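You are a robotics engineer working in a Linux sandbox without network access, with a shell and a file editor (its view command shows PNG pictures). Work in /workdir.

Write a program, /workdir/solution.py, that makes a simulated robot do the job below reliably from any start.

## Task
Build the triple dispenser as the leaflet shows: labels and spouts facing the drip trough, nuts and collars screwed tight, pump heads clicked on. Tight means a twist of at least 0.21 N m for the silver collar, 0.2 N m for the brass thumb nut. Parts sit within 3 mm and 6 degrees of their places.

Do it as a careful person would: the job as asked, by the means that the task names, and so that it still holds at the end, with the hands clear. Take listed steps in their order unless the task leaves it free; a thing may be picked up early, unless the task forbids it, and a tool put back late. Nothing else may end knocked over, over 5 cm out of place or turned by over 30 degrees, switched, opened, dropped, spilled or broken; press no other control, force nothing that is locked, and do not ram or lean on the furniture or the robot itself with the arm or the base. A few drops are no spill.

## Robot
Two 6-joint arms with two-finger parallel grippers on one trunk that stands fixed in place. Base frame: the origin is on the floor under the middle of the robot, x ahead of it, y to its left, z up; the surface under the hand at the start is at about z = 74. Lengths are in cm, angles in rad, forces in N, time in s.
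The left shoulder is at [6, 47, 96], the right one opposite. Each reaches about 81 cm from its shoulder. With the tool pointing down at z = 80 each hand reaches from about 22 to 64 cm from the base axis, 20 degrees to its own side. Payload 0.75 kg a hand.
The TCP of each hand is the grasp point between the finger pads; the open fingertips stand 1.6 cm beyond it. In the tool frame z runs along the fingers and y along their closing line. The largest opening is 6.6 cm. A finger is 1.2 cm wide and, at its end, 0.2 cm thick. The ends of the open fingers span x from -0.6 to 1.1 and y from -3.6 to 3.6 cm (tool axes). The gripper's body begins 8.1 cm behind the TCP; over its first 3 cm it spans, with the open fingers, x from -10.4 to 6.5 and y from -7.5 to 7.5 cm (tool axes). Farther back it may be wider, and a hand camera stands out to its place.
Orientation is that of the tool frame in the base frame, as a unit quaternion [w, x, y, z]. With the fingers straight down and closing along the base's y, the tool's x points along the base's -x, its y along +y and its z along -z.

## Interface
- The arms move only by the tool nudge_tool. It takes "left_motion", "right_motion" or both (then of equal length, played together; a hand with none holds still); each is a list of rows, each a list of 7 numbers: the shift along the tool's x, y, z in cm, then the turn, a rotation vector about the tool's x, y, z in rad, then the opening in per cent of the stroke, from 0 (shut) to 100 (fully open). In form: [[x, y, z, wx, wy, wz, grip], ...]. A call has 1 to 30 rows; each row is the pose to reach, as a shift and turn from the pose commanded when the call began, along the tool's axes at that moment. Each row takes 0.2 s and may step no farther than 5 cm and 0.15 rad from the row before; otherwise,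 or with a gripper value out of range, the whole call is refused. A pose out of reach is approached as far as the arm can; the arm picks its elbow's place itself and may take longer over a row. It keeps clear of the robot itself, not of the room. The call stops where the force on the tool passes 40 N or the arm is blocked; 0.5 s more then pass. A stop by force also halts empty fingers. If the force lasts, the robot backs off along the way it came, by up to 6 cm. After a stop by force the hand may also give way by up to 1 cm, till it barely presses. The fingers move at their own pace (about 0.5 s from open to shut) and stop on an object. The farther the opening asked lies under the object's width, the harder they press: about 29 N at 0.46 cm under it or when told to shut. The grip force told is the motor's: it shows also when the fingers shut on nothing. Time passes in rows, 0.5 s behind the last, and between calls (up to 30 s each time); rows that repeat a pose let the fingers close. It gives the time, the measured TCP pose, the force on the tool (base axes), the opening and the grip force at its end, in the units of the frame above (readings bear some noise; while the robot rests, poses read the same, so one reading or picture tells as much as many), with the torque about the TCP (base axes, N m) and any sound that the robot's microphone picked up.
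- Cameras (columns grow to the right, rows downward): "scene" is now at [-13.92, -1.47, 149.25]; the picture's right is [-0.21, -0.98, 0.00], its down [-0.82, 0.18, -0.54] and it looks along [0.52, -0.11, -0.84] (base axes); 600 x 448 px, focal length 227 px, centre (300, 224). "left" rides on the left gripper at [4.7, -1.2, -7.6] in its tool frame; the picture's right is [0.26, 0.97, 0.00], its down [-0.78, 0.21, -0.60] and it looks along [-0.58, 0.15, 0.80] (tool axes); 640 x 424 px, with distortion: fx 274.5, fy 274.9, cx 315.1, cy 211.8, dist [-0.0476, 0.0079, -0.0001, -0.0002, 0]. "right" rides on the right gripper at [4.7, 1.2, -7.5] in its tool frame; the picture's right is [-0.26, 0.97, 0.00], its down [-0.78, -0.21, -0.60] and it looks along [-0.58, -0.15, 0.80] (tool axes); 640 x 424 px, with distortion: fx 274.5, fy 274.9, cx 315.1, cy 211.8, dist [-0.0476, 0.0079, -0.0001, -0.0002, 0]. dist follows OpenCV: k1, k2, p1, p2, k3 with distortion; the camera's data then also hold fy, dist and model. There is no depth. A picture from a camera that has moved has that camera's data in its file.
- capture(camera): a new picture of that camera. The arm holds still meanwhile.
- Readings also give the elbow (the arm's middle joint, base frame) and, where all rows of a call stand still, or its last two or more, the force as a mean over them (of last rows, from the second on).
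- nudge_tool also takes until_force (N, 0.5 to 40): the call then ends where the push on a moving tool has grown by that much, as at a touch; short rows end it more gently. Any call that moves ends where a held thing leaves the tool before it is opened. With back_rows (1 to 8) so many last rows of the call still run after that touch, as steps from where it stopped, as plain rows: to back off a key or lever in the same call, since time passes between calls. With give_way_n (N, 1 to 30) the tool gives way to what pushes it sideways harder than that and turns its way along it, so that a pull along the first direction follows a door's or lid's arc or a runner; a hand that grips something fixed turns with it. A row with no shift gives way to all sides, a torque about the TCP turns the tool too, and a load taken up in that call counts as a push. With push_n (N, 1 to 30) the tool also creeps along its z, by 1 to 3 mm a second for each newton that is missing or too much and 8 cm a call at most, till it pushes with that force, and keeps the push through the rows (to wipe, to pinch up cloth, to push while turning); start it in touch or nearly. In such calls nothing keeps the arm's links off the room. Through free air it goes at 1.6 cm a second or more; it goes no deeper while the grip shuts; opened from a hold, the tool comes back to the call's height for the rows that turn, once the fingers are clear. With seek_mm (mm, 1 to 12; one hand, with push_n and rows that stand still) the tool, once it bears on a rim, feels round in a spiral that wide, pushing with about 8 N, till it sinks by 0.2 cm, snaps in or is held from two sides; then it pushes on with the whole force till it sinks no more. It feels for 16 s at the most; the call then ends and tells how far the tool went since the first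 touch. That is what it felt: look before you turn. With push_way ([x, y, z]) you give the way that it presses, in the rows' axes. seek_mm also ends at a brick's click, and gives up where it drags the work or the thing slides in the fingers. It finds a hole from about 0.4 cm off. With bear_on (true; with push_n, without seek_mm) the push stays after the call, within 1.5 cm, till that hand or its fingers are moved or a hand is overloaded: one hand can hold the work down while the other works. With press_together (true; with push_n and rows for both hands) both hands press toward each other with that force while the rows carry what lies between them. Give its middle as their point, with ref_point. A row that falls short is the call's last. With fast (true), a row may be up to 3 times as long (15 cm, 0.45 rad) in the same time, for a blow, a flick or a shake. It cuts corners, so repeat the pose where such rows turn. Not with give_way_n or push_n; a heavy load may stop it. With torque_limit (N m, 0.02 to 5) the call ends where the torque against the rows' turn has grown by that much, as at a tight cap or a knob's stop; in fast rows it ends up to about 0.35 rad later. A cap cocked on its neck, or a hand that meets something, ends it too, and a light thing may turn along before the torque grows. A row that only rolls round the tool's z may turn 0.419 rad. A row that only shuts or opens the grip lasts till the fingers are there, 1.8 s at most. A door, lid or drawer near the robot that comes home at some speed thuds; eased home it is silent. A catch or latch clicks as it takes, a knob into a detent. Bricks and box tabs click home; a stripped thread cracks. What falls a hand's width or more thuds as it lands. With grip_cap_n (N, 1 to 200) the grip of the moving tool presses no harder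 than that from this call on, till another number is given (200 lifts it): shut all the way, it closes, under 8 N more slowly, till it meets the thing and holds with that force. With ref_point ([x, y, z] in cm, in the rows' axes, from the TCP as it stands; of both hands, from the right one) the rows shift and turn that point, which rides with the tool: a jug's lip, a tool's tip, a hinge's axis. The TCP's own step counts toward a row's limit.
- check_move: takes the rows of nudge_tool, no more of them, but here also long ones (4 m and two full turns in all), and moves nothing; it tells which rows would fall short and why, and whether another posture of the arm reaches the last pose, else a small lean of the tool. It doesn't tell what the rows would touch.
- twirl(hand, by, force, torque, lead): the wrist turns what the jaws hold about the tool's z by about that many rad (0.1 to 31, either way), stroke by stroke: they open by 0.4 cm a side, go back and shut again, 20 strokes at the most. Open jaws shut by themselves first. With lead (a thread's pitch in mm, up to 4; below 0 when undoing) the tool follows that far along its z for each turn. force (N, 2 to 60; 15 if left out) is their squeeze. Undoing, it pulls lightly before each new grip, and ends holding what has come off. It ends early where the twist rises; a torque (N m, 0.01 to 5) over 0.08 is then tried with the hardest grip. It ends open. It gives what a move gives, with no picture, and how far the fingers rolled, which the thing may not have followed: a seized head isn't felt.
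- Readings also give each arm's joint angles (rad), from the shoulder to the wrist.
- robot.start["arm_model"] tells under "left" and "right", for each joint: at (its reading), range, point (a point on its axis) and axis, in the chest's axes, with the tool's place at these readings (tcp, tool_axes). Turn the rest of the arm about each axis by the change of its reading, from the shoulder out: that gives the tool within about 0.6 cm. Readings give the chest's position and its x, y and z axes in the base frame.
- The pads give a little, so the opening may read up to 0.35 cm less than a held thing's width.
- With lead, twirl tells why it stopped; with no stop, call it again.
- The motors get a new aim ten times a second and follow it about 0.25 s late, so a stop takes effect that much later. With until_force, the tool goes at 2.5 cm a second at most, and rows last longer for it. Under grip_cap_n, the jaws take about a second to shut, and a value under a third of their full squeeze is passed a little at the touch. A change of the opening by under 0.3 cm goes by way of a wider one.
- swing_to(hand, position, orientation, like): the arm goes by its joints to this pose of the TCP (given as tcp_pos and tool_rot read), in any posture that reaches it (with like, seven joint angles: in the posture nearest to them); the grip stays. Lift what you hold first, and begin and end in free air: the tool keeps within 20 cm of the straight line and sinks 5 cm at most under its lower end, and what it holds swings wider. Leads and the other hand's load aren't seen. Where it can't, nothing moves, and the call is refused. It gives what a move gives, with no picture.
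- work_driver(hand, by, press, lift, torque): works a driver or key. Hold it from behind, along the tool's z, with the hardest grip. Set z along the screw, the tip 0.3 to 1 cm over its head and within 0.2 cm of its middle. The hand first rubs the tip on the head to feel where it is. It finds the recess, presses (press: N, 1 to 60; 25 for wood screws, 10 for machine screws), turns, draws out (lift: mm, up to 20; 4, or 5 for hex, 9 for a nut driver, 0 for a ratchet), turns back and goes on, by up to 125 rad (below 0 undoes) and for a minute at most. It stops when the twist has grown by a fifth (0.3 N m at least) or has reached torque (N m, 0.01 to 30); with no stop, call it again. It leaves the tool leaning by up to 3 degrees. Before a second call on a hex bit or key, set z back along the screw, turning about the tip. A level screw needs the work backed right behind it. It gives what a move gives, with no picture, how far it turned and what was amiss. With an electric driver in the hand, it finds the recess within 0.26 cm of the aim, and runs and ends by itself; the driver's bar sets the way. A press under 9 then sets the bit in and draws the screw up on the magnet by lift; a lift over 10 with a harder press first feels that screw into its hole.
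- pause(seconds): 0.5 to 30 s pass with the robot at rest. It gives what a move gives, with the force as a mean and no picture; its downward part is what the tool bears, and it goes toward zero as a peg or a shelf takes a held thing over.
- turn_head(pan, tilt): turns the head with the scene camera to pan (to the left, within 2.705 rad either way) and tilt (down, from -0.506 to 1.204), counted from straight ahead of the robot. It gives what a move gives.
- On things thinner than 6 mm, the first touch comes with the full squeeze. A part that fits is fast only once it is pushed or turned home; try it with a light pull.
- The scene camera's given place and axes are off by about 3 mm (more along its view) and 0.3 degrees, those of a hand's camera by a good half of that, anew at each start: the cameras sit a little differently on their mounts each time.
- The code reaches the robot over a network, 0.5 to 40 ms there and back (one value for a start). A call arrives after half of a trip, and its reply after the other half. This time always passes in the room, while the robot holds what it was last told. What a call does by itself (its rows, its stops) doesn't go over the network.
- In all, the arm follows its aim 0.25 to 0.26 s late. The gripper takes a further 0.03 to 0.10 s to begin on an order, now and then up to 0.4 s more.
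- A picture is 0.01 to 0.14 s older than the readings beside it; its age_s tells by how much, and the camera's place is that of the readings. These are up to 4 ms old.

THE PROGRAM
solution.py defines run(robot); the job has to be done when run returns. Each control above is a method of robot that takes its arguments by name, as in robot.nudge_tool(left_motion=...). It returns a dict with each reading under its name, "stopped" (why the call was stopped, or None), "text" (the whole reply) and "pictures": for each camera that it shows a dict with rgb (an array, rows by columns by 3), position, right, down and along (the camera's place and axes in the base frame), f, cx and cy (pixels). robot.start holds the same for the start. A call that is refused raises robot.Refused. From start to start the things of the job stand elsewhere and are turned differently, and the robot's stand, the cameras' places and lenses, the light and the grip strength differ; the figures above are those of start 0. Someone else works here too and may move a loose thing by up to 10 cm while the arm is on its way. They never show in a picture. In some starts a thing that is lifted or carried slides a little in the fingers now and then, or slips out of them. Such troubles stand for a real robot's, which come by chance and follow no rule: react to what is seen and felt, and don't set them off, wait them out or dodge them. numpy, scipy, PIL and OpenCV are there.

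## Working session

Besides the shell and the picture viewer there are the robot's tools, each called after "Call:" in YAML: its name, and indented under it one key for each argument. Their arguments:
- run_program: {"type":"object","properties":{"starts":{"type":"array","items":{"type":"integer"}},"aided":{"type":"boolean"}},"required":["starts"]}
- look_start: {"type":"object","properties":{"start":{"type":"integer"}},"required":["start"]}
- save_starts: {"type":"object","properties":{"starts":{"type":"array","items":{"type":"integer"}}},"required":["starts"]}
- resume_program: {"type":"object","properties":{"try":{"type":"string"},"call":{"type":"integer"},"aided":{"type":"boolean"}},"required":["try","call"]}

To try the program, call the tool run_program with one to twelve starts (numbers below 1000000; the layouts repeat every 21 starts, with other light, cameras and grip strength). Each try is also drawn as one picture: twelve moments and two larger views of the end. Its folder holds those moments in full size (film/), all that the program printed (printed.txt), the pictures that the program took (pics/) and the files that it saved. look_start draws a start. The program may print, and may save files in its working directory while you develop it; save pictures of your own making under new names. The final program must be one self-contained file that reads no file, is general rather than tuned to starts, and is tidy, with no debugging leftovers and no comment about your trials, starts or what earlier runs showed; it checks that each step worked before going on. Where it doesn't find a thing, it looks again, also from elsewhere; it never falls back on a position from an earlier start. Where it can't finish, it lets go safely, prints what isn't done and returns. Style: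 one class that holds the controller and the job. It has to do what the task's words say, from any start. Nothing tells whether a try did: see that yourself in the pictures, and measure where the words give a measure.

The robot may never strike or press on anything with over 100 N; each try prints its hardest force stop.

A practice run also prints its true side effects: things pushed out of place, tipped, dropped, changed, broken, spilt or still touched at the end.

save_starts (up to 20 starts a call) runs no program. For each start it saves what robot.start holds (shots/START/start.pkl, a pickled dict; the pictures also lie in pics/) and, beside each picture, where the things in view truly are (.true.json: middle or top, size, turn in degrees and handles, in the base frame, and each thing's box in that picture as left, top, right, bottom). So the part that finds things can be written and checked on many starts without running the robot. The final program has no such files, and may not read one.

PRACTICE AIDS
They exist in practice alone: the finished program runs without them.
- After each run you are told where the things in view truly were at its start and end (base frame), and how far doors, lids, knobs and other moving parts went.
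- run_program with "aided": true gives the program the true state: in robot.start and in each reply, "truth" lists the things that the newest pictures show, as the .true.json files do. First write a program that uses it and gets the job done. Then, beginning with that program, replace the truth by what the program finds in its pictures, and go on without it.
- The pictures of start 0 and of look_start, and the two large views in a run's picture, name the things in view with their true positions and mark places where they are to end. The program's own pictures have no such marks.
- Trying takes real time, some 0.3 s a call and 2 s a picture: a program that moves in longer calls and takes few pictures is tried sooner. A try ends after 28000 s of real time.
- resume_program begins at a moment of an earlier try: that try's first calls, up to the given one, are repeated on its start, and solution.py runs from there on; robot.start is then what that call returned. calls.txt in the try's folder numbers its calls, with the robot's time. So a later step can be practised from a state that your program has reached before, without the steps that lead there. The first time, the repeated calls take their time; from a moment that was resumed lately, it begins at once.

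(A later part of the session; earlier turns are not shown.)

```bash
cd /workdir; cat src/l_job.py src/k_hand.py
```

```text
    # -------------------------------------------------------------- the job

    def persist(self, action, *args):
        """Tries an action anew after each trouble."""
        for left in range(9, -1, -1):
            try:
                self.mend()
                return action(*args)
            except Trouble as trouble:
                self.recover(trouble)
                if not left:
                    raise

    def mend(self):
        """Finds lost parts again, frees the hands and stands up parts that have fallen over."""
        world = self.world
        for _ in range(7):
            while self.lost:
                self.seek(self.lost[0])
            for part in world.parts:
                if part.parent in HANDS and part.name != "pump":
                    self.put_down(part)
            fallen = [part for part in world.parts if part.parent is None and part.kind.fall_of(world.place(part))]
            if not fallen:
                return
            self.right(fallen[0])
        raise Trouble(f"the {fallen[0].name} does not stay upright")

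    def recover(self, trouble):
        """Takes the hands away from what they were at."""
        for hand in HANDS:
            if self.world.load(hand) is None and self.grip[hand] == 0:
                self.set_grip(hand, self.world.readings[hand].width + 1.0)
            if hand != self.watching and self.world.tool(hand)[2, 3] < TABLE + 22:
                self.rise(hand, HOVER)

    def rack_home(self):
        """Where the rack has to stand for the arms to reach all its seats from straight above."""
        yaw = np.copysign(np.pi / 2, yaw_of(self.world.place(self.rack)))
        for x in np.arange(35, 41, 0.5):
            home = standing(x, np.sqrt(55.3 ** 2 - (x - 6) ** 2) - 54, yaw) @ pose((0, -ROW, 0))
            if self.world.from_edge(apply(home, self.rack.shape.skin)[:, :2]).min() > 2.5:
                break
        return home

    def in_the_way(self, thing, lane, margin):
        """The things on the table that a thing would come near on a lane."""
        world = self.world
        room = Room(world, None, world.parts, [(thing.shape, T) for T in lane[1:]])
        return [part for part in world.parts if part is not thing and part.parent is None
                and room.distance(apply(world.place(part), part.shape.skin), table=False).min() < margin]

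    def shove(self, thing, home, margin=1.5):
        """Clears a lane and slides a big thing along it."""
        drags = 0
        for _ in range(14):
            T = self.world.place(thing)
            way = gap(T, home)
            if norm(way[:2]) < 1.3 + 0.4 * drags and abs(way[5]) < 0.12 + 0.03 * drags:
                return
            lane = [stepped(T, way * share) for share in np.linspace(0, 1, 7)]
            blocking = [part for part in self.in_the_way(thing, lane, margin) if part.name not in FURNITURE + ("bar",)]
            if blocking:
                part = max(blocking, key=lambda part: part.shape.box[1][2])
                self.put_by(part, ["right"] if part.name in ("collar", "head") else HANDS, [(thing.shape, at) for at in lane])
            else:
                self.drag(thing, lane)
                drags += 1
        raise Trouble(f"the {thing.name} does not get to its place")

    def uncover(self, part):
        """Slides the pumps' stand aside if it keeps the hands from a part, and draws a far bar nearer on its rest."""
        world = self.world
        stand, rest = world.named("stand")[0], world.named("rest")[0]
        if norm(gap(stand.local, world.place(part))[:2]) < 22:
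            for radius, bearable in ((3.6, 6), (8.5, 19)):
                self.ease(part, stand, [shifted(self.stand_at, radius * way[:3, 0]) for way in spins(pose(), 12)], bearable)
        if part.name == "bar" and norm(gap(world.place(rest), world.place(part))[:2]) < 1.5:
            self.ease(part, part, [shifted(world.place(part) @ pose((by, 0, 0)), (-1.5, 0, 0)) for by in (-4, 4)], 5)

    def ease(self, part, thing, poses, bearable):
        """If a part is hard to pick up, slides a thing to the pose that helps most."""
        def effort(T):
            local, thing.local = thing.local, T
            cost = best_hold(holds_of(part.kind), [self.source(part)])[0]
            thing.local = local
            return min(cost, 20)

        if effort(thing.local) > bearable:
            options = [(effort(thing.local) - 1.5, None)]
            for T in poses:
                blocking = [near for near in self.in_the_way(thing, [T, T], 0.6) if near.name != "rest" or thing is not part]
                if not any(near is part or near.name in FURNITURE for near in blocking):
                    options.append((effort(T) + len(blocking), T))
            T = min(options, key=lambda option: option[0])[1]
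            if T is not None:
                self.shove(thing, T, 0.6)

    def drag(self, thing, lane):
        """Slides a thing along a lane, as far as one hand can."""
        world, source = self.world, self.source(thing)
        for count in (7, 4, 2):
            hold = best_hold(holds_of(thing.kind, SLIDING), [source] + [Station(world, thing, [T], picking=True) for T in lane[1:count]])[1]
            if hold is not None:
                break
        else:
            raise Trouble(f"the {thing.name} is out of reach")
        self.grasp(thing, hold, source, False)
        hand, tools = hold.hand, [shifted(T, 0.2 * UP) @ inv(thing.local) for T in lane[1:count]]
        self.follow(hand, tools, 0.5, False, until_force=30)
        for _ in range(2):
            miss = gap(world.tool(hand), tools[-1]) * (1, 1, 0, 0, 0, 1)
            if norm(miss[:2]) > 0.7 or abs(miss[5]) > 0.06:
                beyond = miss * min(0.7, 1.2 / norm(miss[:2]))
                self.follow(hand, [stepped(tools[-1], beyond)], 0.4, False, until_force=30)
        now = world.place(thing)
        self.release(thing, standing(*now[:2, 3], yaw_of(now), lane[0][2, 3]))
        self.rise(hand)
        self.grip[hand] = 100.0
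        self.rise(hand, 7.0)
        world.loosen(thing, (0.5, 0.5, 0, 0, 0, 0.1))
        self.check(hand, thing)

    def fit(self, part, seat):
        part.seat = seat
        if part.parent is not seat.parent or not seat.filled:
            if part.parent not in HANDS:
                self.fetch(part, seat)
            self.insert(part, seat)
        if seat.thread:
            self.screw(part, seat)
        part.fitted = True

    def fill(self, name, seats):
        """Fits the parts of a name into the seats, pairing them from right to left."""
        world = self.world
        parts = sorted(world.named(name), key=lambda part: world.place(part)[1, 3])
        for part, seat in zip(parts, sorted(seats, key=lambda seat: self.seat_of(seat)[1, 3])):
            self.persist(self.fit, part, seat)

    def find_parts(self):
        """Looks over the table, and again from elsewhere while parts are missing."""
        views = self.survey()
        for shift in (-5, 5, None):
            with self.world.looking_back():
                missing, doubtful = self.take_stock(views)
            if not missing:
                return
            if shift is not None:
                views = views[:1] + [view for hand in HANDS for view in self.sweep(hand, self.world.parts, shift)]
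                views += [view for part, T in doubtful for view in self.views_of(part, T, [14 + 1.5 * part.kind.size] * 2)]
        raise Trouble("not found: " + ", ".join(missing))

    def assemble(self):
        world, rack = self.world, self.rack
        bottles, deck = [world.named(name)[0] for name in BOTTLES], PLATE + SLEEVE + BAR
        self.stand_at = world.place(world.named("stand")[0])
        self.persist(self.shove, rack, self.rack_home())
        self.fill("trough", [Seat(rack, (0, GUTTER, POCKET), [PLATE - POCKET])])
        self.fill("grid", [Seat(world.named("trough")[0], (0, 0, 0.28), [2.27])])
        pockets = [Seat(rack, (k * PITCH, ROW, POCKET), [PLATE - POCKET]) for k in (-1, 0, 1)]
        for name, seat in sorted(zip(BOTTLES, pockets), key=lambda pair: self.seat_of(pair[1])[1, 3]):
            self.fill(name, [seat])
        self.fill("sleeve", [Seat(rack, (x, ROW, PLATE), [ROD_TOP - PLATE]) for x in (-ROD, ROD)])
        self.fill("bar", [Seat(rack, (0, ROW, deck - BAR), [POCKET + BOTTLE - deck + BAR, ROD_TOP - deck + BAR])])
        self.fill("nut", [Seat(rack, (x, ROW, deck), [ROD_TOP - deck], 0.78, 0.125) for x in (-ROD, ROD)])
        self.fill("pump", [Seat(bottle, (0, 0, BOTTLE - FLANGE), [FLANGE, 2.55]) for bottle in bottles])
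        self.fill("collar", [Seat(bottle, (0, 0, 11.2), [4.75, 3.1, 1.55], 0.85, 0.4) for bottle in bottles])
        self.fill("head", [Seat(bottle, (0, 0, 14.95), [1.0], clicks=True) for bottle in bottles])
        self.persist(self.return_stand)

    def return_stand(self):
        """Slides the pumps' stand back if it has been moved far."""
        for stand in self.world.named("stand"):
            if self.stand_at is not None and norm(gap(self.stand_at, self.world.place(stand))[:2]) > 4.2:
                self.shove(stand, self.stand_at, 0.6)

    def put_down(self, part):
        """Puts a load where it is safe: a pump back into its stand, anything else on a free spot nearby."""
        world, stand = self.world, self.world.named("stand")[0]
        if part.name == "pump":
            taken = [pump.local[0, 3] for pump in world.family(stand)[1:]]
            x = max(HOLES, key=lambda x: min((abs(x - at) for at in taken), default=0))
            self.insert(part, Seat(stand, (x, 0, STAND - FLANGE), [FLANGE]))
        else:
            self.set_down(part, roomy_spots(world, part))

    def empty(self, hand):
        """Puts a hand's load down, at the worst straight under the hand."""
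        part = self.world.load(hand)
        if part is not None:
            with suppress(Trouble):
                self.put_down(part)
        if self.world.load(hand) is not None:
            now = self.world.tool(hand)
            self.sink(hand, [shifted(now, UP * (TABLE - self.world.place(part)[2, 3] - 0.5))], 0.4)
            self.release(part, self.world.place(part))
            self.rise(hand)

    def work(self):
        """Does the job, clears the hands and tells what is not done."""
        try:
            self.find_parts()
            self.assemble()
        except (Trouble, self.robot.Refused) as trouble:
            print(f"Giving up: {trouble}.")
        for action, *args in ((self.empty, "left"), (self.empty, "right"), (self.return_stand,), (self.park, "left"), (self.park, "right")):
            with suppress(Trouble, self.robot.Refused):
                action(*args)
        left = {name: count - sum(part.fitted for part in self.world.named(name)) for name, count in NEEDED.items()}
        undone = [f"{count} x {name}" for name, count in left.items() if count]
        print("Not fitted: " + ", ".join(undone) if undone else "The dispenser is built.")

    # -------------------------------------------------------------- picking up and setting down

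    def source(self, part):
        """The station at which a part lies."""
        T = self.world.place(part)
        poses = spins(T, 24 if part.kind.alike == 0 and abs(T[2, 2]) > 0.9 else 1)
        return Station(self.world, part, poses, max(part.seat.catches[0] + 1.4, HOVER) if part.parent else HOVER, True)

    def grasp(self, part, hold, source, lift=True):
        """Shuts a hand on a part, and lifts it."""
        world, hand, grip = self.world, hold.hand, hold.grip
        planned = world.place(part)
        tool = inv(planned) @ source.best(hold)[1] @ hold.tool
        self.grip[hand] = 100 * grip.opening / OPEN
        self.travel(hand, shifted(planned @ tool, UP * HOVER))
        world.loosen(part, (0.15, 0.15, 0, 0, 0, 0.02) if part.parent is None else SEATED)
        for heights in ((HOVER - 0.7, 0.55), ()):
            self.check(hand, part)
            if norm(gap(planned, world.place(part))[:3]) > 1.5:
                raise Trouble(f"the {part.name} stands elsewhere")
            goal = world.place(part) @ tool
            goal = shifted(goal, UP * max(TABLE - 0.05 - apply(goal, np.vstack(finger_hulls(grip.opening)))[:, 2].min(), 0))
            if heights:
                self.sink(hand, [shifted(goal, UP * height) for height in heights], 0.5)
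        self.settle(hand, goal, apply(inv(tool), grip.spot), 0.08)
        if world.tool(hand)[2, 3] - goal[2, 3] > grip.room - 0.15:
            raise Trouble(f"the fingers do not get around the {part.name}")
        if abs(self.set_grip(hand, 0) - grip.width + 0.05) > 0.45:
            self.set_grip(hand, grip.opening)
            raise Trouble(f"the {part.name} was not caught")
        T, tool = world.place(part), world.tool(hand)
        part.origin = T, part.parent
        if lift:
            T = stepped(T, np.r_[0, 0, 0, gap(T @ hold.lifted, T @ hold.tool)[3:]], apply(T, grip.spot))
        world.put(part, shifted(T, -tool[:3, 1] * apply(inv(tool) @ T, grip.spot)[1]), hand, np.zeros(6))
        world.loosen(part, (0.08, 0.03, 0.05, 0.015, 0.02, 0.02), tool)
        part.grip = grip
        if lift:
            self.rise(hand, source.rise)

    def goal_for(self, part, T, height=0.0):
        """The tool's pose that holds its load at a height over T, turned as little as the load's shape allows."""
        now = self.world.place(part)
        spin = wrap(yaw_of(inv(T) @ now), 2 * np.pi / part.kind.alike if part.kind.alike else 1e-9)
        T = T @ pose(rot=turn((0, 0, yaw_of(inv(T) @ now) - spin)))
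        return shifted(T, UP * height) @ inv(part.local)

    def handiest(self, part, poses, height):
        """The one of the poses to which the load is best brought from a height over it."""
        hold = Hold(part.parent, part.grip, inv(part.local), inv(part.local))
        T = Station(self.world, part, poses, height).best(hold)[1]
        return min(poses, key=lambda T: strain(hold.hand, shifted(T @ hold.tool, UP * height), 60.4)) if T is None else T

    def release(self, part, T, parent=None):
        """Opens the hand on a part that now stands at T."""
        hand = part.parent
        self.relax(hand)
        self.world.put(part, T, parent, STANDING if parent is None else SEATED)
        self.set_grip(hand, part.grip.loose)

    def set_down(self, part, poses):
        hand, T = part.parent, self.handiest(part, poses, 1.8)
        self.travel(hand, shifted(T, 1.8 * UP) @ inv(part.local))
        self.look(hand)
        for height in (-0.25, -0.7):
            if self.lower(part, T, height):
                break
        now = self.world.place(part)
        self.release(part, standing(*apply(now, part.shape.middle)[:2], yaw_of(now)))
        if T[2, 2] < 0.99:
            self.follow(hand, [self.world.tool(hand) @ pose(-2.5 * UP)], 0.3, False)
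        self.rise(hand)

    def right(self, part):
        """Tips a fallen part toward upright and lets go; if it lies awkwardly, it is first laid down handier."""
< truncated lines 290-301 >
...ld, part, [spot @ fall.rest], picking=True))[0]]
            goal = Station(world, part, handy)
            hold = best_hold(holds, [source, goal])[1] if handy else None
        if hold is None:
            raise Trouble(f"the fallen {part.name} is out of reach")
        part.local = source.best(hold)[1]
        self.grasp(part, hold, source)
        if fall.onward or goal not in goals:
            self.set_down(part, [goal.best(hold)[1]])
            part.dropped = True
            self.lose(part)

    def put_by(self, part, hands=HANDS, keep_out=(), target=None):
        """Moves a part to a free spot on the table from which one of the hands takes it easily, to a target if that is known."""
        world, source, holds = self.world, self.source(part), holds_of(part.kind)
        spots = free_spots(world, part, keep_out)
        grips = np.array([T[:3, 3] for T, _ in spots]).reshape(-1, 3) + UP * (part.kind.grips[0].spot[2] + HOVER)
        first = np.min([np.maximum(reach_cost(hand, grips), best_hold([hold for hold in holds if hold.hand == hand], [source])[0])
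                        for hand in HANDS], 0)
        later = np.min([reach_cost(hand, grips) for hand in hands], 0)
        own = 0.015 * np.linalg.norm(grips - world.place(part)[:3, 3], axis=1) + [0.12 * max(4.5 - left, 0) ** 2 for _, left in spots]
        onward, plans = [hold for hold in holds_of(part.kind, FITTING) if hold.hand in hands], {}

        def cost_of(k):
            station = Station(world, part, spins(spots[k][0], 2 if part.kind.alike == 2 else 24))
            cost, hold = best_hold(holds, [source, station])
            if hold is None:
                return np.inf
            plans[k] = hold, station
            again = Station(world, part, spins(station.best(hold)[1], 1 if part.kind.alike else 24), picking=True)
            return 0.5 * cost + own[k] + best_hold(onward, [again] + [target] * (target is not None), 12)[0]

        bounds = 0.5 * first + later + own + 0.6
        order = np.argsort(bounds)
        chosen = cheapest([(bounds[k], k) for k in np.r_[order[:30], order[30:1500:21]]], cost_of)[1]
        if chosen is None:
            raise Trouble(f"there is no way to move the {part.name}")
        hold, station = plans[chosen]
        self.grasp(part, hold, source)
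        self.set_down(part, station.poses)

    # -------------------------------------------------------------- fitting

    def seat_of(self, seat):
        return self.world.place(seat.parent) @ seat.local

    def target(self, part, seat):
        """The station at which a part is fitted."""
        return Station(self.world, part, spins(self.seat_of(seat), part.kind.alike or 24), seat.catches[0] + 1.2)

    def nearest_hand(self, seat):
        left, right = (norm(self.seat_of(seat)[:2, 3] - SHOULDER[hand][:2]) for hand in HANDS)
        return "right" if right < max(left, 57) else "left"

    def height(self, part, seat):
        return self.world.place(part)[2, 3] - self.seat_of(seat)[2, 3]

    def lower(self, part, T, height, speed=0.2):
        """Lowers the load to a height over the pose T; tells whether it came to bear on something."""
        levels = np.linspace(self.world.place(part)[2, 3] - T[2, 3], height, 5)[1:]
        touched = self.sink(part.parent, [self.goal_for(part, T, level) for level in levels], speed, learn=False)
        self.jolt(part, 1.0 if touched else 0.4)
        return touched

    def witness(self, hand):
        """The other hand's camera looks at what a hand is doing on the rack."""
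        if self.watching == other(hand):
            self.world.loosen(self.rack, (0.05, 0.05, 0, 0, 0, 0.003))
            self.check(other(hand), self.rack)

    def align(self, part, seat, height):
        """Holds the load exactly over its seat, by what both cameras show of the two."""
        hand = part.parent
        for again in range(3):
            if again < 2:
                self.witness(hand)
            self.look(hand)
            goal = self.goal_for(part, self.seat_of(seat), height)
            miss = gap(self.world.place(part), goal @ part.local)
            if norm(miss[:2]) < 0.07 and abs(miss[5]) < 0.008 and abs(miss[2]) < 0.3 and norm(miss[3:5]) < 0.03:
                break
            self.settle(hand, goal, part.local[:3, 3], 0.06)

    def wiggle(self, part, seat, radius, depth):
        """Lowers the load by a depth in small circles, so that it finds its way in."""
        hand, targets = part.parent, []
        goal = self.goal_for(part, self.seat_of(seat), self.height(part, seat))
        twist = radius / max(part.kind.length, 4) * (part.kind.alike > 0)
        for k in range(1, 31):
            size, angle = min(0.3 + k / 25, 1, (30 - k) / 4), k * np.pi / 3.3
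            step = size * np.r_[radius * np.cos(angle), radius * np.sin(angle), 0, 0, 0, twist * np.sin(0.62 * angle)]
            step[2] = -depth * min(k / 24, 1)
            targets.append(joints_for(hand, within_reach(hand, self.world.as_read(hand, stepped(goal, step)))))
        self.drive(hand, targets, False, until_force=30)
        self.world.loosen(self.rack, (0.1, 0.1, 0, 0, 0, 0.006))
        self.jolt(part)

    def passes(self, part, seat, level):
        """Lowers the load till it is under a level; false if it bears on something before."""
        if self.height(part, seat) > level + 2.2:
            if self.lower(part, self.seat_of(seat), self.height(part, seat) - 0.9):
                return False
            self.lower(part, self.seat_of(seat), level + 0.5, 0.5)
        for beyond in (0.35, 0.7):
            touched = self.lower(part, self.seat_of(seat), level - beyond)
            if touched or self.height(part, seat) < level - 0.15:
                break
        return self.height(part, seat) < level

    def peck(self, part, seat, level):
        """Brings down a long load that has gone in with one end only, by moving it toward either end."""
        hand, home = part.parent, seat.local
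        for along in (0.45, -0.45):
            self.rise(hand, 0.35, 0.4)
            seat.local = home @ pose((along, 0, 0))
            self.trim(hand, self.goal_for(part, self.seat_of(seat), self.height(part, seat)), part.local[:3, 3], 0.15)
            self.passes(part, seat, level)
            if self.ends_in(part, seat):
                return True
        return False

    def ends_in(self, part, seat):
        """Looks whether both ends of a long load are inside its seat's rim, so that it sinks home once it is let go."""
        self.witness(part.parent)
        self.look(part.parent)
        return self.height(part, seat) + part.kind.length * abs(self.world.place(part)[2, 0]) < seat.catches[-1] - 0.35

    def enter(self, part, seat, catch, level):
        """Gets the load past a height at which it may catch and on to a level, each try with a slightly different aim."""
        hand, is_long = part.parent, part.kind.length > 5
        for attempt, (x, y, twist) in enumerate(AIMS):
            size = 0.12 * (1 + 0.7 * (seat.failures % 2))
            seat.local = pose(seat.spot) @ standing(size * x, size * y, size * twist / part.kind.length * (part.kind.alike > 1 or part.name in BOTTLES), 0)
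            self.align(part, seat, catch + 0.65)
            if not self.lower(part, self.seat_of(seat), catch + 0.25):
                self.trim(hand, self.goal_for(part, self.seat_of(seat), self.height(part, seat)), part.local[:3, 3], 0.04)
            if is_long and attempt % 2:
                self.wiggle(part, seat, 0.2, 0.9)
            is_in = self.passes(part, seat, level)
            if part.name == "trough" and self.height(part, seat) < catch - 0.3:
                is_in = self.ends_in(part, seat) or self.peck(part, seat, level)
            if not is_in:
                self.wiggle(part, seat, 0.25 + 0.15 * (attempt % 2), 0.4)
                is_in = self.passes(part, seat, level)
                if part.name == "trough" and self.height(part, seat) < catch - 0.3:
                    is_in = self.ends_in(part, seat)
            if is_in:
                break
            self.rise(hand, max(catch + 0.8 - self.height(part, seat), 0.6) + 0.8 * is_long)
        else:
            seat.failures += 1
            raise Trouble(f"the {part.name} does not go in")
        seat.local = pose(seat.spot)

    def insert(self, part, seat):
        """Lowers the load into its seat and lets go of it there."""
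        hand, over = part.parent, seat.catches[0] + 1.2
        seat.local, self.snapped = pose(seat.spot), False
        T = self.handiest(part, spins(self.seat_of(seat), part.kind.alike or 24), over)
        self.travel(hand, shifted(T, UP * over) @ inv(part.local))
        self.watch(other(hand), T[:3, 3] + UP * seat.catches[0], T @ inv(part.local))
        for catch in seat.catches:
            if self.height(part, seat) > catch + 1.5:
                self.lower(part, self.seat_of(seat), catch + 0.9, 0.5)
            self.enter(part, seat, catch, seat.thread + 0.3 if catch == seat.catches[-1] else catch - 0.35)
        for depth in (0.35, 0.7, 1.1, 1.5):
            self.lower(part, self.seat_of(seat), seat.thread - depth)
            if self.snapped or not seat.clicks:
                break
        self.release(part, self.goal_for(part, self.seat_of(seat), seat.thread) @ part.local, seat.parent)
        self.rise(hand, seat.catches[0] + 0.5 if part.name == "collar" else HOVER)
        seat.filled = self.snapped or not seat.clicks
        self.world.loosen(part, (0, 0, 0, 0, 0, 0.1 * seat.clicks))
        self.check(hand, part)
        if not seat.filled or (seat.failures < 3 and self.sits_wrong(part, seat)):
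            seat.filled, seat.failures = False, seat.failures + 1
            raise Trouble(f"the {part.name} does not sit right")

    def sits_wrong(self, part, seat):
        """Whether the last view shows a head turned aside, or a part stuck above the floor of its pocket."""
        world = self.world
        if seat.clicks:
            return abs(wrap(yaw_of(world.place(part)) - yaw_of(world.place(self.rack)))) > 0.065
        if part.name not in ("trough", "grid") + BOTTLES:
            return False
        with world.on_trial():
            world.loosen(part, (0.1, 0.1, 0.25, 0.005, 0.025, 0), world.place(part))
            world.observe(self.view, world.parts, [(part, world.probe(self.view, part)[1])])
            height = self.height(part, seat)
        return height > (0.3 if part.name in BOTTLES else 0.18)

    def fetch(self, part, seat):
        """Picks a part up in a way that suits its seat, by way of a handier spot if need be."""
        holds = holds_of(part.kind, FITTING)
        target = self.target(part, seat)
        costs = {hand: best_hold([hold for hold in holds if hold.hand == hand], [target])[0] for hand in HANDS}
        least = min(costs.values())
        if least == np.inf:
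            raise Trouble(f"the place of the {part.name} is out of reach")
        for detour in (4.0, 6.0, np.inf):
            if part.name not in BOTTLES or self.label_known(part):
                source = self.source(part)
                cost, hold = best_hold(holds, [source, target], np.inf if part.name == "pump" else least + detour)
                if hold is not None and (cost < least + detour or part.name == "pump"):
                    return self.grasp(part, hold, source)
            if part.name != "pump":
                self.uncover(part)
                self.put_by(part, [hand for hand in HANDS if costs[hand] < least + 1.2], target=target)
        raise Trouble(f"the {part.name} cannot be brought to its place")

    # -------------------------------------------------------------- screwing

    def around(self, hand, part, roll, above=0.0):
        """The upright tool pose, with the last joint at roll, whose pads flank a threaded part."""
        T = pose(self.world.place(part)[:3, 3] + UP * (TIP + 0.3 + above), DOWN)
        q = joints_for(hand, self.world.as_read(hand, T))
        return T @ pose(rot=turn((0, 0, roll - q[5]))) @ pose((-0.05, 0, 0))

    def stroke(self, hand, part, seat, by, force, pace, limit):
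        """Grips a threaded part, turns it and lets go; tells whether the twist reached the limit."""
        world, grip = self.world, part.kind.grips[0]
        if abs(self.joints(hand)[5] + by) > ROLL + 0.1:
            self.roll(hand, -np.sign(by) * ROLL)
        world.loosen(self.rack, (0.15, 0.15, 0, 0, 0, 0.008))
        self.check(hand, self.rack)
        goal = self.around(hand, part, self.joints(hand)[5])
        self.settle(hand, goal, np.zeros(3))
        if world.tool(hand)[2, 3] - goal[2, 3] > 0.55:
            raise Trouble(f"the fingers do not get around the {part.name}")
        if abs(self.set_grip(hand, 0, force) - grip.width + 0.1) > 0.4:
            raise Trouble(f"the {part.name} was not caught on its thread")
        if part.turned < 5 and by > 0:
            self.follow(hand, [shifted(world.tool(hand), -UP * (0.1 + seat.pitch / 2))], 0.4, False, until_force=30)
        start = self.joints(hand)[5]
        stopped = self.roll(hand, start + by, pace, torque_limit=limit)
        turned = self.joints(hand)[5] - start
        sunk = min(seat.pitch * turned / (2 * np.pi), max(self.height(part, seat), 0))
        part.turned, part.local = part.turned + turned, shifted(part.local, -UP * sunk)
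        world.loosen(part, (0, 0, sunk / 3, 0, 0, 0))
        self.set_grip(hand, grip.width + 1.5)
        if hand in self.adrift:
            self.anchor(hand)
        self.trim(hand, self.around(hand, part, self.joints(hand)[5]), np.zeros(3), 0.35)
        return "torque" in stopped

    def screw(self, part, seat):
        """Runs a threaded part down, fast at first, and tightens it with the hardest grip."""
        hand = self.nearest_hand(seat)
        self.grip[hand] = 100 * (part.kind.grips[0].width + 1.5) / OPEN
        self.travel(hand, self.around(hand, part, -ROLL, HOVER))
        self.watch(other(hand), self.seat_of(seat)[:3, 3], self.around(hand, part, 0))
        self.witness(hand)
        self.look(hand)
        self.sink(hand, [self.around(hand, part, -ROLL, above) for above in (HOVER - 0.7, 0)], 0.5)
        travel, tight = 2 * np.pi * seat.thread / seat.pitch, False
        for _ in range(int(travel / ROLL / 2) + 7):
            if part.turned < travel - 8.5:
                binds = self.stroke(hand, part, seat, 2 * ROLL, 200 if part.turned > 5 else 15, 0.41, 0.18)
            else:
                binds = self.stroke(hand, part, seat, 2 * ROLL, 200, 0.19, 0.18)
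            if binds or part.turned > travel + 2:
                tight = any(self.stroke(hand, part, seat, 0.7, 200, 0.05, limit) for limit in TIGHT)
                if tight:
                    break
        self.rise(hand, HOVER + 2)
        self.witness(hand)
        self.look(hand)
        if not tight or self.height(part, seat) > 0.35:
            raise Trouble(f"the {part.name} does not get tight")
```

```bash
cd /workdir; cat src/h_plan.py; cat dry2.py
```

```text
# ------------------------------------------------------------------ planning

REACH, HOVER = 60.1, 3.5
BODY = (Shape().filler(-30, 19.3, -60, 60, 60, 83.6)
        .round(6, 47, 11.5, 80, 89).round(6, 47, 7, 89, 102).round(6, -47, 11.5, 80, 89).round(6, -47, 7, 89, 102))


@lru_cache(64)
def gripper_balls(width):
    """The gripper as balls (x, y, z, radius) in the tool's frame."""
    finger = [(1.8, y, -4.5, 1.1) for y in (1.3, 2.1)]
    for d in (0.14, 0.7, 1.4, 2.2, 3.1, 4.2, 5.5, 7.0):
        r = 0.12 + 0.163 * d
        finger += [(x, 0.098 * d + r, TIP - d, r) for x in np.linspace(r - 0.17 - 0.357 * d, 0.8 + 0.205 * d - r, 3)]
    finger = np.array(finger) + (0, width / 2, 0, 0)
    rail = [(x, y, -8.8, 1.5) for x in (-0.8, 0.8) for y in np.linspace(-6.4, 6.4, 7)]
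    camera = [(5.3, y, z, 1.35) for y in (-2.3, 0, 2.3) for z in (-8.4, -11)]
    housing = [(x, y, -10.9, 1.6) for x in (-9.4, -6.5, -3.5) for y in (-1.2, 1.2)] + [(-8.5, 0, -12.5, 2.6)]
    wrist = [(0, 0, z, 4) for z in (-13, -17, -21)]
    return np.vstack([finger, finger * (1, -1, 1, 1), rail, camera, housing, wrist])


class Room:
    """What stands in the way of one arm."""

    def __init__(self, world, hand, without=(), extra=()):
        self.hand = hand
        self.things = [(part.shape, inv(world.place(part))) for part in world.parts
                       if part not in without and part.parent not in HANDS]
        self.things += [(shape, inv(T)) for shape, T in extra] + [(BODY, np.eye(4))] * (hand is not None and BODY not in without)

    def distance(self, points, radii=0.0, table=True, enough=3.0):
        """How far the balls are from the nearest thing, up to enough."""
        radii = np.broadcast_to(radii, len(points))
        out = np.minimum(points[:, 2] - radii - TABLE if table else np.full(len(points), enough), enough)
        for shape, back in self.things:
            local = apply(back, points)
            near = np.flatnonzero(np.maximum(shape.box[0] - local, local - shape.box[1]).max(1) < radii + enough)
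            if len(near):
                out[near] = np.minimum(out[near], shape.distance(local[near]) - radii[near])
        return out

    def clearance(self, tools, width, load=None, table=True):
        """For each tool pose the room around the fingertips or the load, and around the rest of the arm."""
        balls = gripper_balls(width)
        if load is not None:
            balls = np.vstack([balls, np.c_[load, np.zeros(len(load))]])
        is_tip = np.r_[(balls[:, 2] > -1.0) | (balls[:, 3] == 0), [False] * 4]
        points = []
        for T in tools:
            q = joints_for(self.hand, T)
            fore = turn((0, 0, q[0])) @ turn((0, q[1] + q[2], 0))[:, 2]
            points += [apply(T, balls[:, :3]), wrist_of(T) - np.outer((5, 10, 15, 20), fore)]
        radii = np.tile(np.r_[balls[:, 3], [4] * 4], len(tools))
        room = self.distance(np.vstack(points), radii, table).reshape(len(tools), -1)
        return room[:, is_tip].min(1), room[:, ~is_tip].min(1)


def strain(hand, T, limit=REACH):
    """How awkward a tool pose is for the arm; infinite where it is not reached."""
    q = posture(hand, T)
    span = norm(wrist_of(T) - SHOULDER[hand])
    if q is None or span > limit:
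        return np.inf
    return 0.12 * max(span - 57.5, 0) ** 2 + 2 * max(0.6 - q[4], 0) + 0.5 * max(abs(q[5]) - 2.2, 0) + 0.1 * np.abs(q[[3, 5]]).sum()


def routes(hand, start, goal):
    """Ways from one tool pose to another, the lowest first: up, across and down."""
    relative = Rotation.from_matrix(goal[:3, :3] @ start[:3, :3].T).as_quat()
    twist = wrap(2 * np.arctan2(relative[2], relative[3]))
    rest = turn_of(turn((0, 0, -twist)) @ goal[:3, :3] @ start[:3, :3].T)
    begin, end = wrist_of(start), wrist_of(goal)

    def raised(wrist, level):
        out = np.r_[wrist[:2], max(wrist[2], level)] - SHOULDER[hand]
        out[:2] *= min(1, np.sqrt(max(norm(wrist - SHOULDER[hand]), 59.7) ** 2 - out[2] ** 2) / norm(out[:2]))
        return out + SHOULDER[hand]

    for level in (0, *np.arange(min(begin[2], end[2]) + 3, 138, 3.0)):
        for spin in (twist, twist - np.sign(twist + 1e-9) * 2 * np.pi):
            keys = np.array([begin, raised(begin, level), raised(end, level), end])
            lengths = np.linalg.norm(np.diff(keys, axis=0), axis=1) + 1e-6
            lengths[1] = max(lengths[1], 25 * (abs(spin) + norm(rest)))
            marks = np.r_[0, np.cumsum(lengths)]
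            tools, last = [], None
            for at in np.linspace(0, marks[-1], 2 + int(marks[-1] / 1.6)):
                share = np.clip((at - marks[1]) / lengths[1], 0, 1)
                rot = turn((0, 0, share * spin)) @ turn(share * rest) @ start[:3, :3]
                T = pose(np.array([np.interp(at, marks, keys[:, k]) for k in range(3)]) + HAND * rot[:, 2], rot)
                q = joints_for(hand, T)
                if q is None or q[4] < 0.12 or abs(q[5]) > 3.02 or (last is not None and np.abs(q - last).max() > 0.6):
                    break
                tools.append(T)
                last = q
            else:
                yield tools
                break


def pitch_cost(pitch):
    return (pitch / 25) ** 2 + abs(pitch) / 40


def reach_cost(hand, points):
    """For each point the least cost of pitching the tool so that it gets there."""
    pitch = np.arange(0, 57, 7)[:, None]
    off = points - SHOULDER[hand]
    span = np.hypot(np.hypot(*off[:, :2].T) - HAND * np.sin(np.radians(pitch)), off[:, 2] + HAND * np.cos(np.radians(pitch)))
    return np.where(span > REACH, np.inf, pitch_cost(pitch) + 0.12 * np.maximum(span - 57.5, 0) ** 2).min(0)


class Hold:
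    """One hand's grasp of a part: the grip, and the tool's pose in the part's frame, as it lies and once lifted."""

    def __init__(self, hand, grip, tool, lifted, pitch=0, lean=0):
        self.hand, self.grip, self.tool, self.lifted, self.pitch = hand, grip, tool, lifted, abs(pitch)
        self.cost = grip.cost + pitch_cost(pitch) + 20 * abs(lean)


@cache
def holds_of(kind, firm=CARRYING, fall=None):
    return [Hold(hand, grip, grip.tool(way, np.radians(pitch), lean), grip.tool(way, np.radians(pitch)), pitch, lean)
            for grip in (fall or kind).grips if grip.firm >= firm
            for way in grip.ways for lean in grip.leans for hand in HANDS for pitch in range(-grip.steepest, grip.steepest + 1, 7)]


class Seat:
    """A part's place on another part.

    catches are the heights over it at which the part may catch on its way down. A part with a thread
    of some pitch comes to rest at the height where that begins.
    """

    def __init__(self, parent, spot, catches, thread=0.0, pitch=0.0, clicks=False):
        self.parent, self.spot, self.local, self.catches = parent, spot, pose(spot), catches
        self.thread, self.pitch, self.clicks = thread, pitch, clicks
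        self.filled, self.failures = False, 0


class Station:
    """Where a part is picked up or set down: poses of which any will do, and the straight rise over them."""

    def __init__(self, world, part, poses, rise=HOVER, picking=False):
        self.part, self.poses, self.rise, self.picking = part, np.array(poses), rise, picking
        self.rooms = {hand: Room(world, hand, world.family(part)) for hand in HANDS}
        self.known = {}

    def tool(self, hold):
        return hold.tool if self.picking else hold.lifted

    def bounds(self, hold):
        """For each pose a lower bound of the hold's cost, from the reach alone."""
        wrists = self.poses[:, :3, :3] @ wrist_of(self.tool(hold)) + self.poses[:, :3, 3] - SHOULDER[hold.hand]
        span = np.maximum(np.linalg.norm(wrists, axis=1), np.linalg.norm(wrists + self.rise * UP, axis=1))
        level = self.poses[:, 2, :3] @ self.tool(hold)[:3, 2] > -0.53
        return np.where((span > REACH) | level, np.inf, 0.12 * np.maximum(span - 57.5, 0) ** 2)

    def best(self, hold):
        """The hold's least cost here, and the pose that has it."""
        if hold not in self.known:
            tools = self.poses @ self.tool(hold)
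            strains = [strain(hold.hand, T) if bound < np.inf else bound for T, bound in zip(tools, self.bounds(hold))]
            self.known[hold] = cheapest(zip(strains, self.poses), lambda T: self.cost(hold, T))
        return self.known[hold]

    def cost(self, hold, T):
        tools = [shifted(T @ self.tool(hold), UP * up) for up in np.linspace(0, self.rise, 3)]
        cost = max(strain(hold.hand, tool) for tool in tools)
        if cost == np.inf or abs(joints_for(hold.hand, tools[0])[5] - joints_for(hold.hand, tools[2])[5]) > 1:
            return np.inf
        opening = hold.grip.opening if self.picking else hold.grip.loose
        balls = gripper_balls(opening)
        low = apply(tools[0], balls[:, :3])[:, 2] - balls[:, 3] - TABLE
        is_body = balls[:, 2] < -1.0
        own = self.part.shape.distance(apply(hold.tool, balls[is_body, :3])) - balls[is_body, 3]
        if low[is_body].min() < 0.3 or own.min() < (-0.05 if self.picking else -0.2):
            return np.inf
        tips, body = (room.min() for room in self.rooms[hold.hand].clearance(tools, opening, table=False))
        if tips < -0.02 or body < 0.3:
            return np.inf
        high = wrist_of(tools[0]) + UP * max(TABLE + 16 - T[2, 3], 0) * (not self.picking)
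        cost += 0.8 * max(norm(high - SHOULDER[hold.hand]) - 60, 0) + 30 * max(-0.05 - own.min(), 0)
        return cost + 0.5 * max(1.5 - min(body, low[is_body].min()), 0) ** 2 + 2 * max(0.25 - tips, 0)


def cheapest(options, cost):
    """The least cost and its option; options are (lower bound of the cost, option)."""
    best, chosen = np.inf, None
    for bound, option in sorted(options, key=lambda o: o[0]):
        if bound >= best - 0.05:
            break
        value = cost(option)
        if value < best:
            best, chosen = value, option
    return best, chosen


def best_hold(holds, stations, limit=np.inf):
    """The least cost of a hold that serves at all the stations, and that hold."""
    def cost(hold):
        total = hold.cost
        for station in stations:
            total += station.best(hold)[0] if total < np.inf else 0
        return total

    bounds = [hold.cost + sum(station.bounds(hold).min() for station in stations) for hold in holds]
    return cheapest([option for option in zip(bounds, holds) if option[0] < limit], cost)


def free_spots(world, part, keep_out=()):
    """Poses on the table at which a part could be put by, and how much room each leaves around it."""
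    x, y = np.meshgrid(np.arange(10.0, 85), np.arange(-75.0, 76), indexing="ij")
    room = Room(world, None, world.family(part), keep_out)
    free = room.distance(np.c_[x.ravel(), y.ravel(), np.full(x.size, TABLE + 1)], table=False, enough=9).reshape(x.shape)
    free = np.minimum(free, world.from_edge(np.stack([x, y], -1)) - 0.9)
    spots = np.mgrid[25:65:2.5, -58:59:2.5].reshape(2, -1).T
    corners = part.shape.corners.reshape(-1, 3)
    if part.kind.alike == 2:
        yaws, margin = np.arange(8) * np.pi / 8, corners[:, 1].max()
        spine = np.outer(np.linspace(-1, 1, 13), (corners[:, 0].max() - margin / 2, 0, 0))
    else:
        yaws, margin, spine = [0.0], np.hypot(*corners[:, :2].T).max(), np.zeros((1, 3))
    out = []
    for yaw in yaws:
        cells = spots[:, None] + apply(standing(0, 0, yaw), spine)[:, :2] - (x[0, 0], y[0, 0])
        around = ndimage.map_coordinates(free, cells.transpose(2, 0, 1), order=1).min(1) - margin
        out += [(standing(*spot, yaw), left) for spot, left in zip(spots, around) if left > 1.5]
    return out


def roomy_spots(world, part):
    """Poses, at all turns, on a few free spots with much room that lie near a part and are easily reached."""
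    def cost(entry):
        T, left = entry
        return 0.05 * norm(gap(world.place(part), T)[:2]) + 0.12 * abs(T[0, 3] - 45) + 0.04 * abs(abs(T[1, 3]) - 28) - min(left, 6)

    chosen = []
    for T, _ in sorted(free_spots(world, part), key=cost):
        if len(chosen) < 8 and all(norm(gap(T, other) * (1, 1, 0, 0, 0, 8)) > 6 for other in chosen):
            chosen.append(T)
    return [T for spot in chosen for T in spins(spot, 2 if part.kind.alike == 2 else 12)]
from dry import *
def jitter(b,rng):
    W=b.world
    for p in W.parts:
        if p.parent is not None or p.name in('rest','leaflet'): continue
        for _ in range(30):
            big=p.name in('rack','stand','bar')
            T0=W.place(p);d=rng.uniform(-1,1,2)*(2.5 if big else 6)
            T=standing(*(T0[:2,3]+d),yaw_of(T0)+rng.uniform(-1,1)*(.08 if big else .25 if p.name in('trough','grid') else 3.14),T0[2,3])
            fam=W.family(p)+(W.named('rest') if p.name=='bar' else [])
            pts=apply(T,p.shape.skin)
            if Room(W,None,fam).distance(pts,table=False).min()>2 and W.from_edge(pts[:,:2]).min()>2.5 and T[0,3]>26 and min(norm(T[:2,3]-SHOULDER[h][:2]) for h in HANDS)<max(72,min(norm(T0[:2,3]-SHOULDER[h][:2]) for h in HANDS)):
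                p.local=T
                if p.name=='bar': fam[-1].local=shifted(T,-1.4*UP)
                break
def make(seed):
    b=Dry(seed%20);jitter(b,np.random.default_rng(seed));return b
if __name__=='__main__':
  for seed in range(int(sys.argv[1]),int(sys.argv[2])):
    b=make(seed);t=time.process_time()
    try: b.assemble();r='ok'
    except Trouble as e: r='!!! '+str(e)+' '+' '.join(b.out[-4:])
    except Exception: r='EXC '+traceback.format_exc()[-300:]
    print(seed,r,b.out.count('NOWIT'),f'{b.rows*.2:.0f}s cpu {time.process_time()-t:.0f}',flush=True)
```

```bash
cd /workdir; cat dry.py; sed -n 70,92p src/k_hand.py
```

```text
import os;os.environ['OMP_NUM_THREADS']=os.environ['OPENBLAS_NUM_THREADS']='1'
from t8 import *
import time,traceback
class Dry(Builder):
    """kinematic dry run of the planner"""
    def __init__(s,n):
        s.world=W=World();s.aim={};s.grip={h:100. for h in HANDS};s.learned={h:np.zeros((2,6)) for h in HANDS};s.out=[];s.rows=s.looks=0;s.adrift=set();s.ways={h:np.zeros(6) for h in HANDS};s.lost=[];s.snapped=False;s.watching=None
        for h in HANDS: s.jump(h,parked(h))
        tr={}
        for f in glob.glob(f'shots/{n}/pics/*.true.json'):
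            d=json.load(open(f));d=d if isinstance(d,list) else d.get('things',d)
            for t in d: tr[(t['name'],tuple(np.round(t['centre'],0)))]=t
        ws=sorted(f for k in range(n,400,21) for f in glob.glob(f'runs/*_start{k}/world.pkl'))
        seen=pickle.load(open(ws[-1],'rb')) if ws else []
        its=items_of(list(tr.values()));W.table=np.array([[22,-62],[22,62],[100,62],[100,-62.]])
        for k,T,_ in seen:
            if k=='table': W.table=T
            elif k=='leaflet' or k in('nut','collar','head','sleeve') and not any(norm(gap(T,X)[:2])<2 for _,X in its) and sum(a==k for a,_ in its)<STOCK[k!='nut'][k]: its.append((k,T))
        P=[T for k,T in its if k=='pump'];mid=np.mean([T[:3,3] for T in P],0);st=W.add(KINDS['stand'],standing(*mid[:2],yaw_of(P[0])))
        for k,T in its:
            if k not in('pump','leaflet'): T[2,3]=TABLE+1.4*(k=='bar')
            p=W.add(KINDS[k],T,st if k=='pump' else None);p.faces[0]=3
            if k=='bar': W.add(KINDS['rest'],shifted(T,-1.4*UP))
        s.rack=W.named('rack')[0]
    def jump(s,h,T,w=None):
        r=Reading.__new__(Reading);r.pose=T;r.force=np.zeros(3);r.joints=joints_for(h,T);r.width=s.grip[h]*OPEN/100 or (s.want if w is None else w);s.world.note(h,r);s.aim[h]=T
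    def drive(s,h,targets,learn=True,**o): s.jump(h,tool_at(h,targets[-1]));s.rows+=len(targets)+3;return dict(stopped=None)
    def play(s,h,aims,**o): s.jump(h,s.world.readings[h].pose);s.rows+=6
    def look(s,h,part=None): s.rows+=1;s.looks+=1;return True
    def anchor(s,h): pass
    def roll(s,h,to,pace=.41,**o):
        q=s.joints(h).copy();s.rows+=abs(to-q[5])/pace+3;q[5]=to
        if pace>.1 or 1: s.jump(h,tool_at(h,q))
        return 'torque' if o and s.height(*s.sc)<.01 else ''
    def lower(s,part,T,height,*a): s.snapped=True;return super().lower(part,T,max(height,s.floor),*a) or height<s.floor
    def sits_wrong(s,*a): return False
    def insert(s,part,seat): s.floor=seat.thread;super().insert(part,seat)
    def screw(s,part,seat): s.sc=part,seat;s.want=part.kind.grips[0].width;super().screw(part,seat)
    def watch(s,h,*a):
        super().watch(h,*a)
        if not s.watching: s.out.append('NOWIT')
    def park(s,h): s.out.append('P');super().park(h)
    def grasp(s,part,hold,source,*a):
        s.floor=0;s.want=hold.grip.width;s.out.append(f'{part.name[:4]}:{hold.hand[0]}{hold.pitch}'+'^'*(not np.allclose(hold.tool,hold.lifted)));super().grasp(part,hold,source,*a)
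    def set_down(s,part,poses): super().set_down(part,poses);s.out[-1]+='>'+str(s.world.place(part)[:2,3].round().astype(int).tolist()).replace(' ','')
    def recover(s,t): raise t
if __name__=='__main__':
    for n in map(int,sys.argv[1:]):
        b=Dry(n);t=time.process_time()
        try: b.assemble()
        except Trouble as e: b.out.append('!!! '+str(e))
        print(n,*b.out,f'| {b.rows*.2:.0f}s looks {b.looks} cpu {time.process_time()-t:.0f}',flush=True)
        self.release(part, standing(*apply(now, part.shape.middle)[:2], yaw_of(now)))
        if T[2, 2] < 0.99:
            self.follow(hand, [self.world.tool(hand) @ pose(-2.5 * UP)], 0.3, False)
        self.rise(hand)

    def right(self, part):
        """Tips a fallen part toward upright and lets go; if it lies awkwardly, it is first laid down handier."""
        world, source, fall = self.world, self.source(part), part.kind.fall_of(self.world.place(part))
        holds = [hold for hold in holds_of(part.kind, CARRYING, fall) if hold.hand in self.free_hands()]
        spots = roomy_spots(world, part)
        goals = [Station(world, part, [spot @ part.shape.tilted(fall.axis * tilt) for spot in spots]) for tilt in fall.onward]
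        goals = goals or [self.target(part, part.seat)]

        def plan(start):
            return next(((hold, goal) for goal in goals if (hold := best_hold(holds, [start, goal])[1])), (None, None))

        hold, goal = plan(source)
        if hold is None:
            handy = [spot @ fall.rest for spot in spots if plan(Station(world, part, [spot @ fall.rest], picking=True))[0]]
            goal = Station(world, part, handy)
            hold = best_hold(holds, [source, goal])[1] if handy else None
        if hold is None:
            raise Trouble(f"the fallen {part.name} is out of reach")
```

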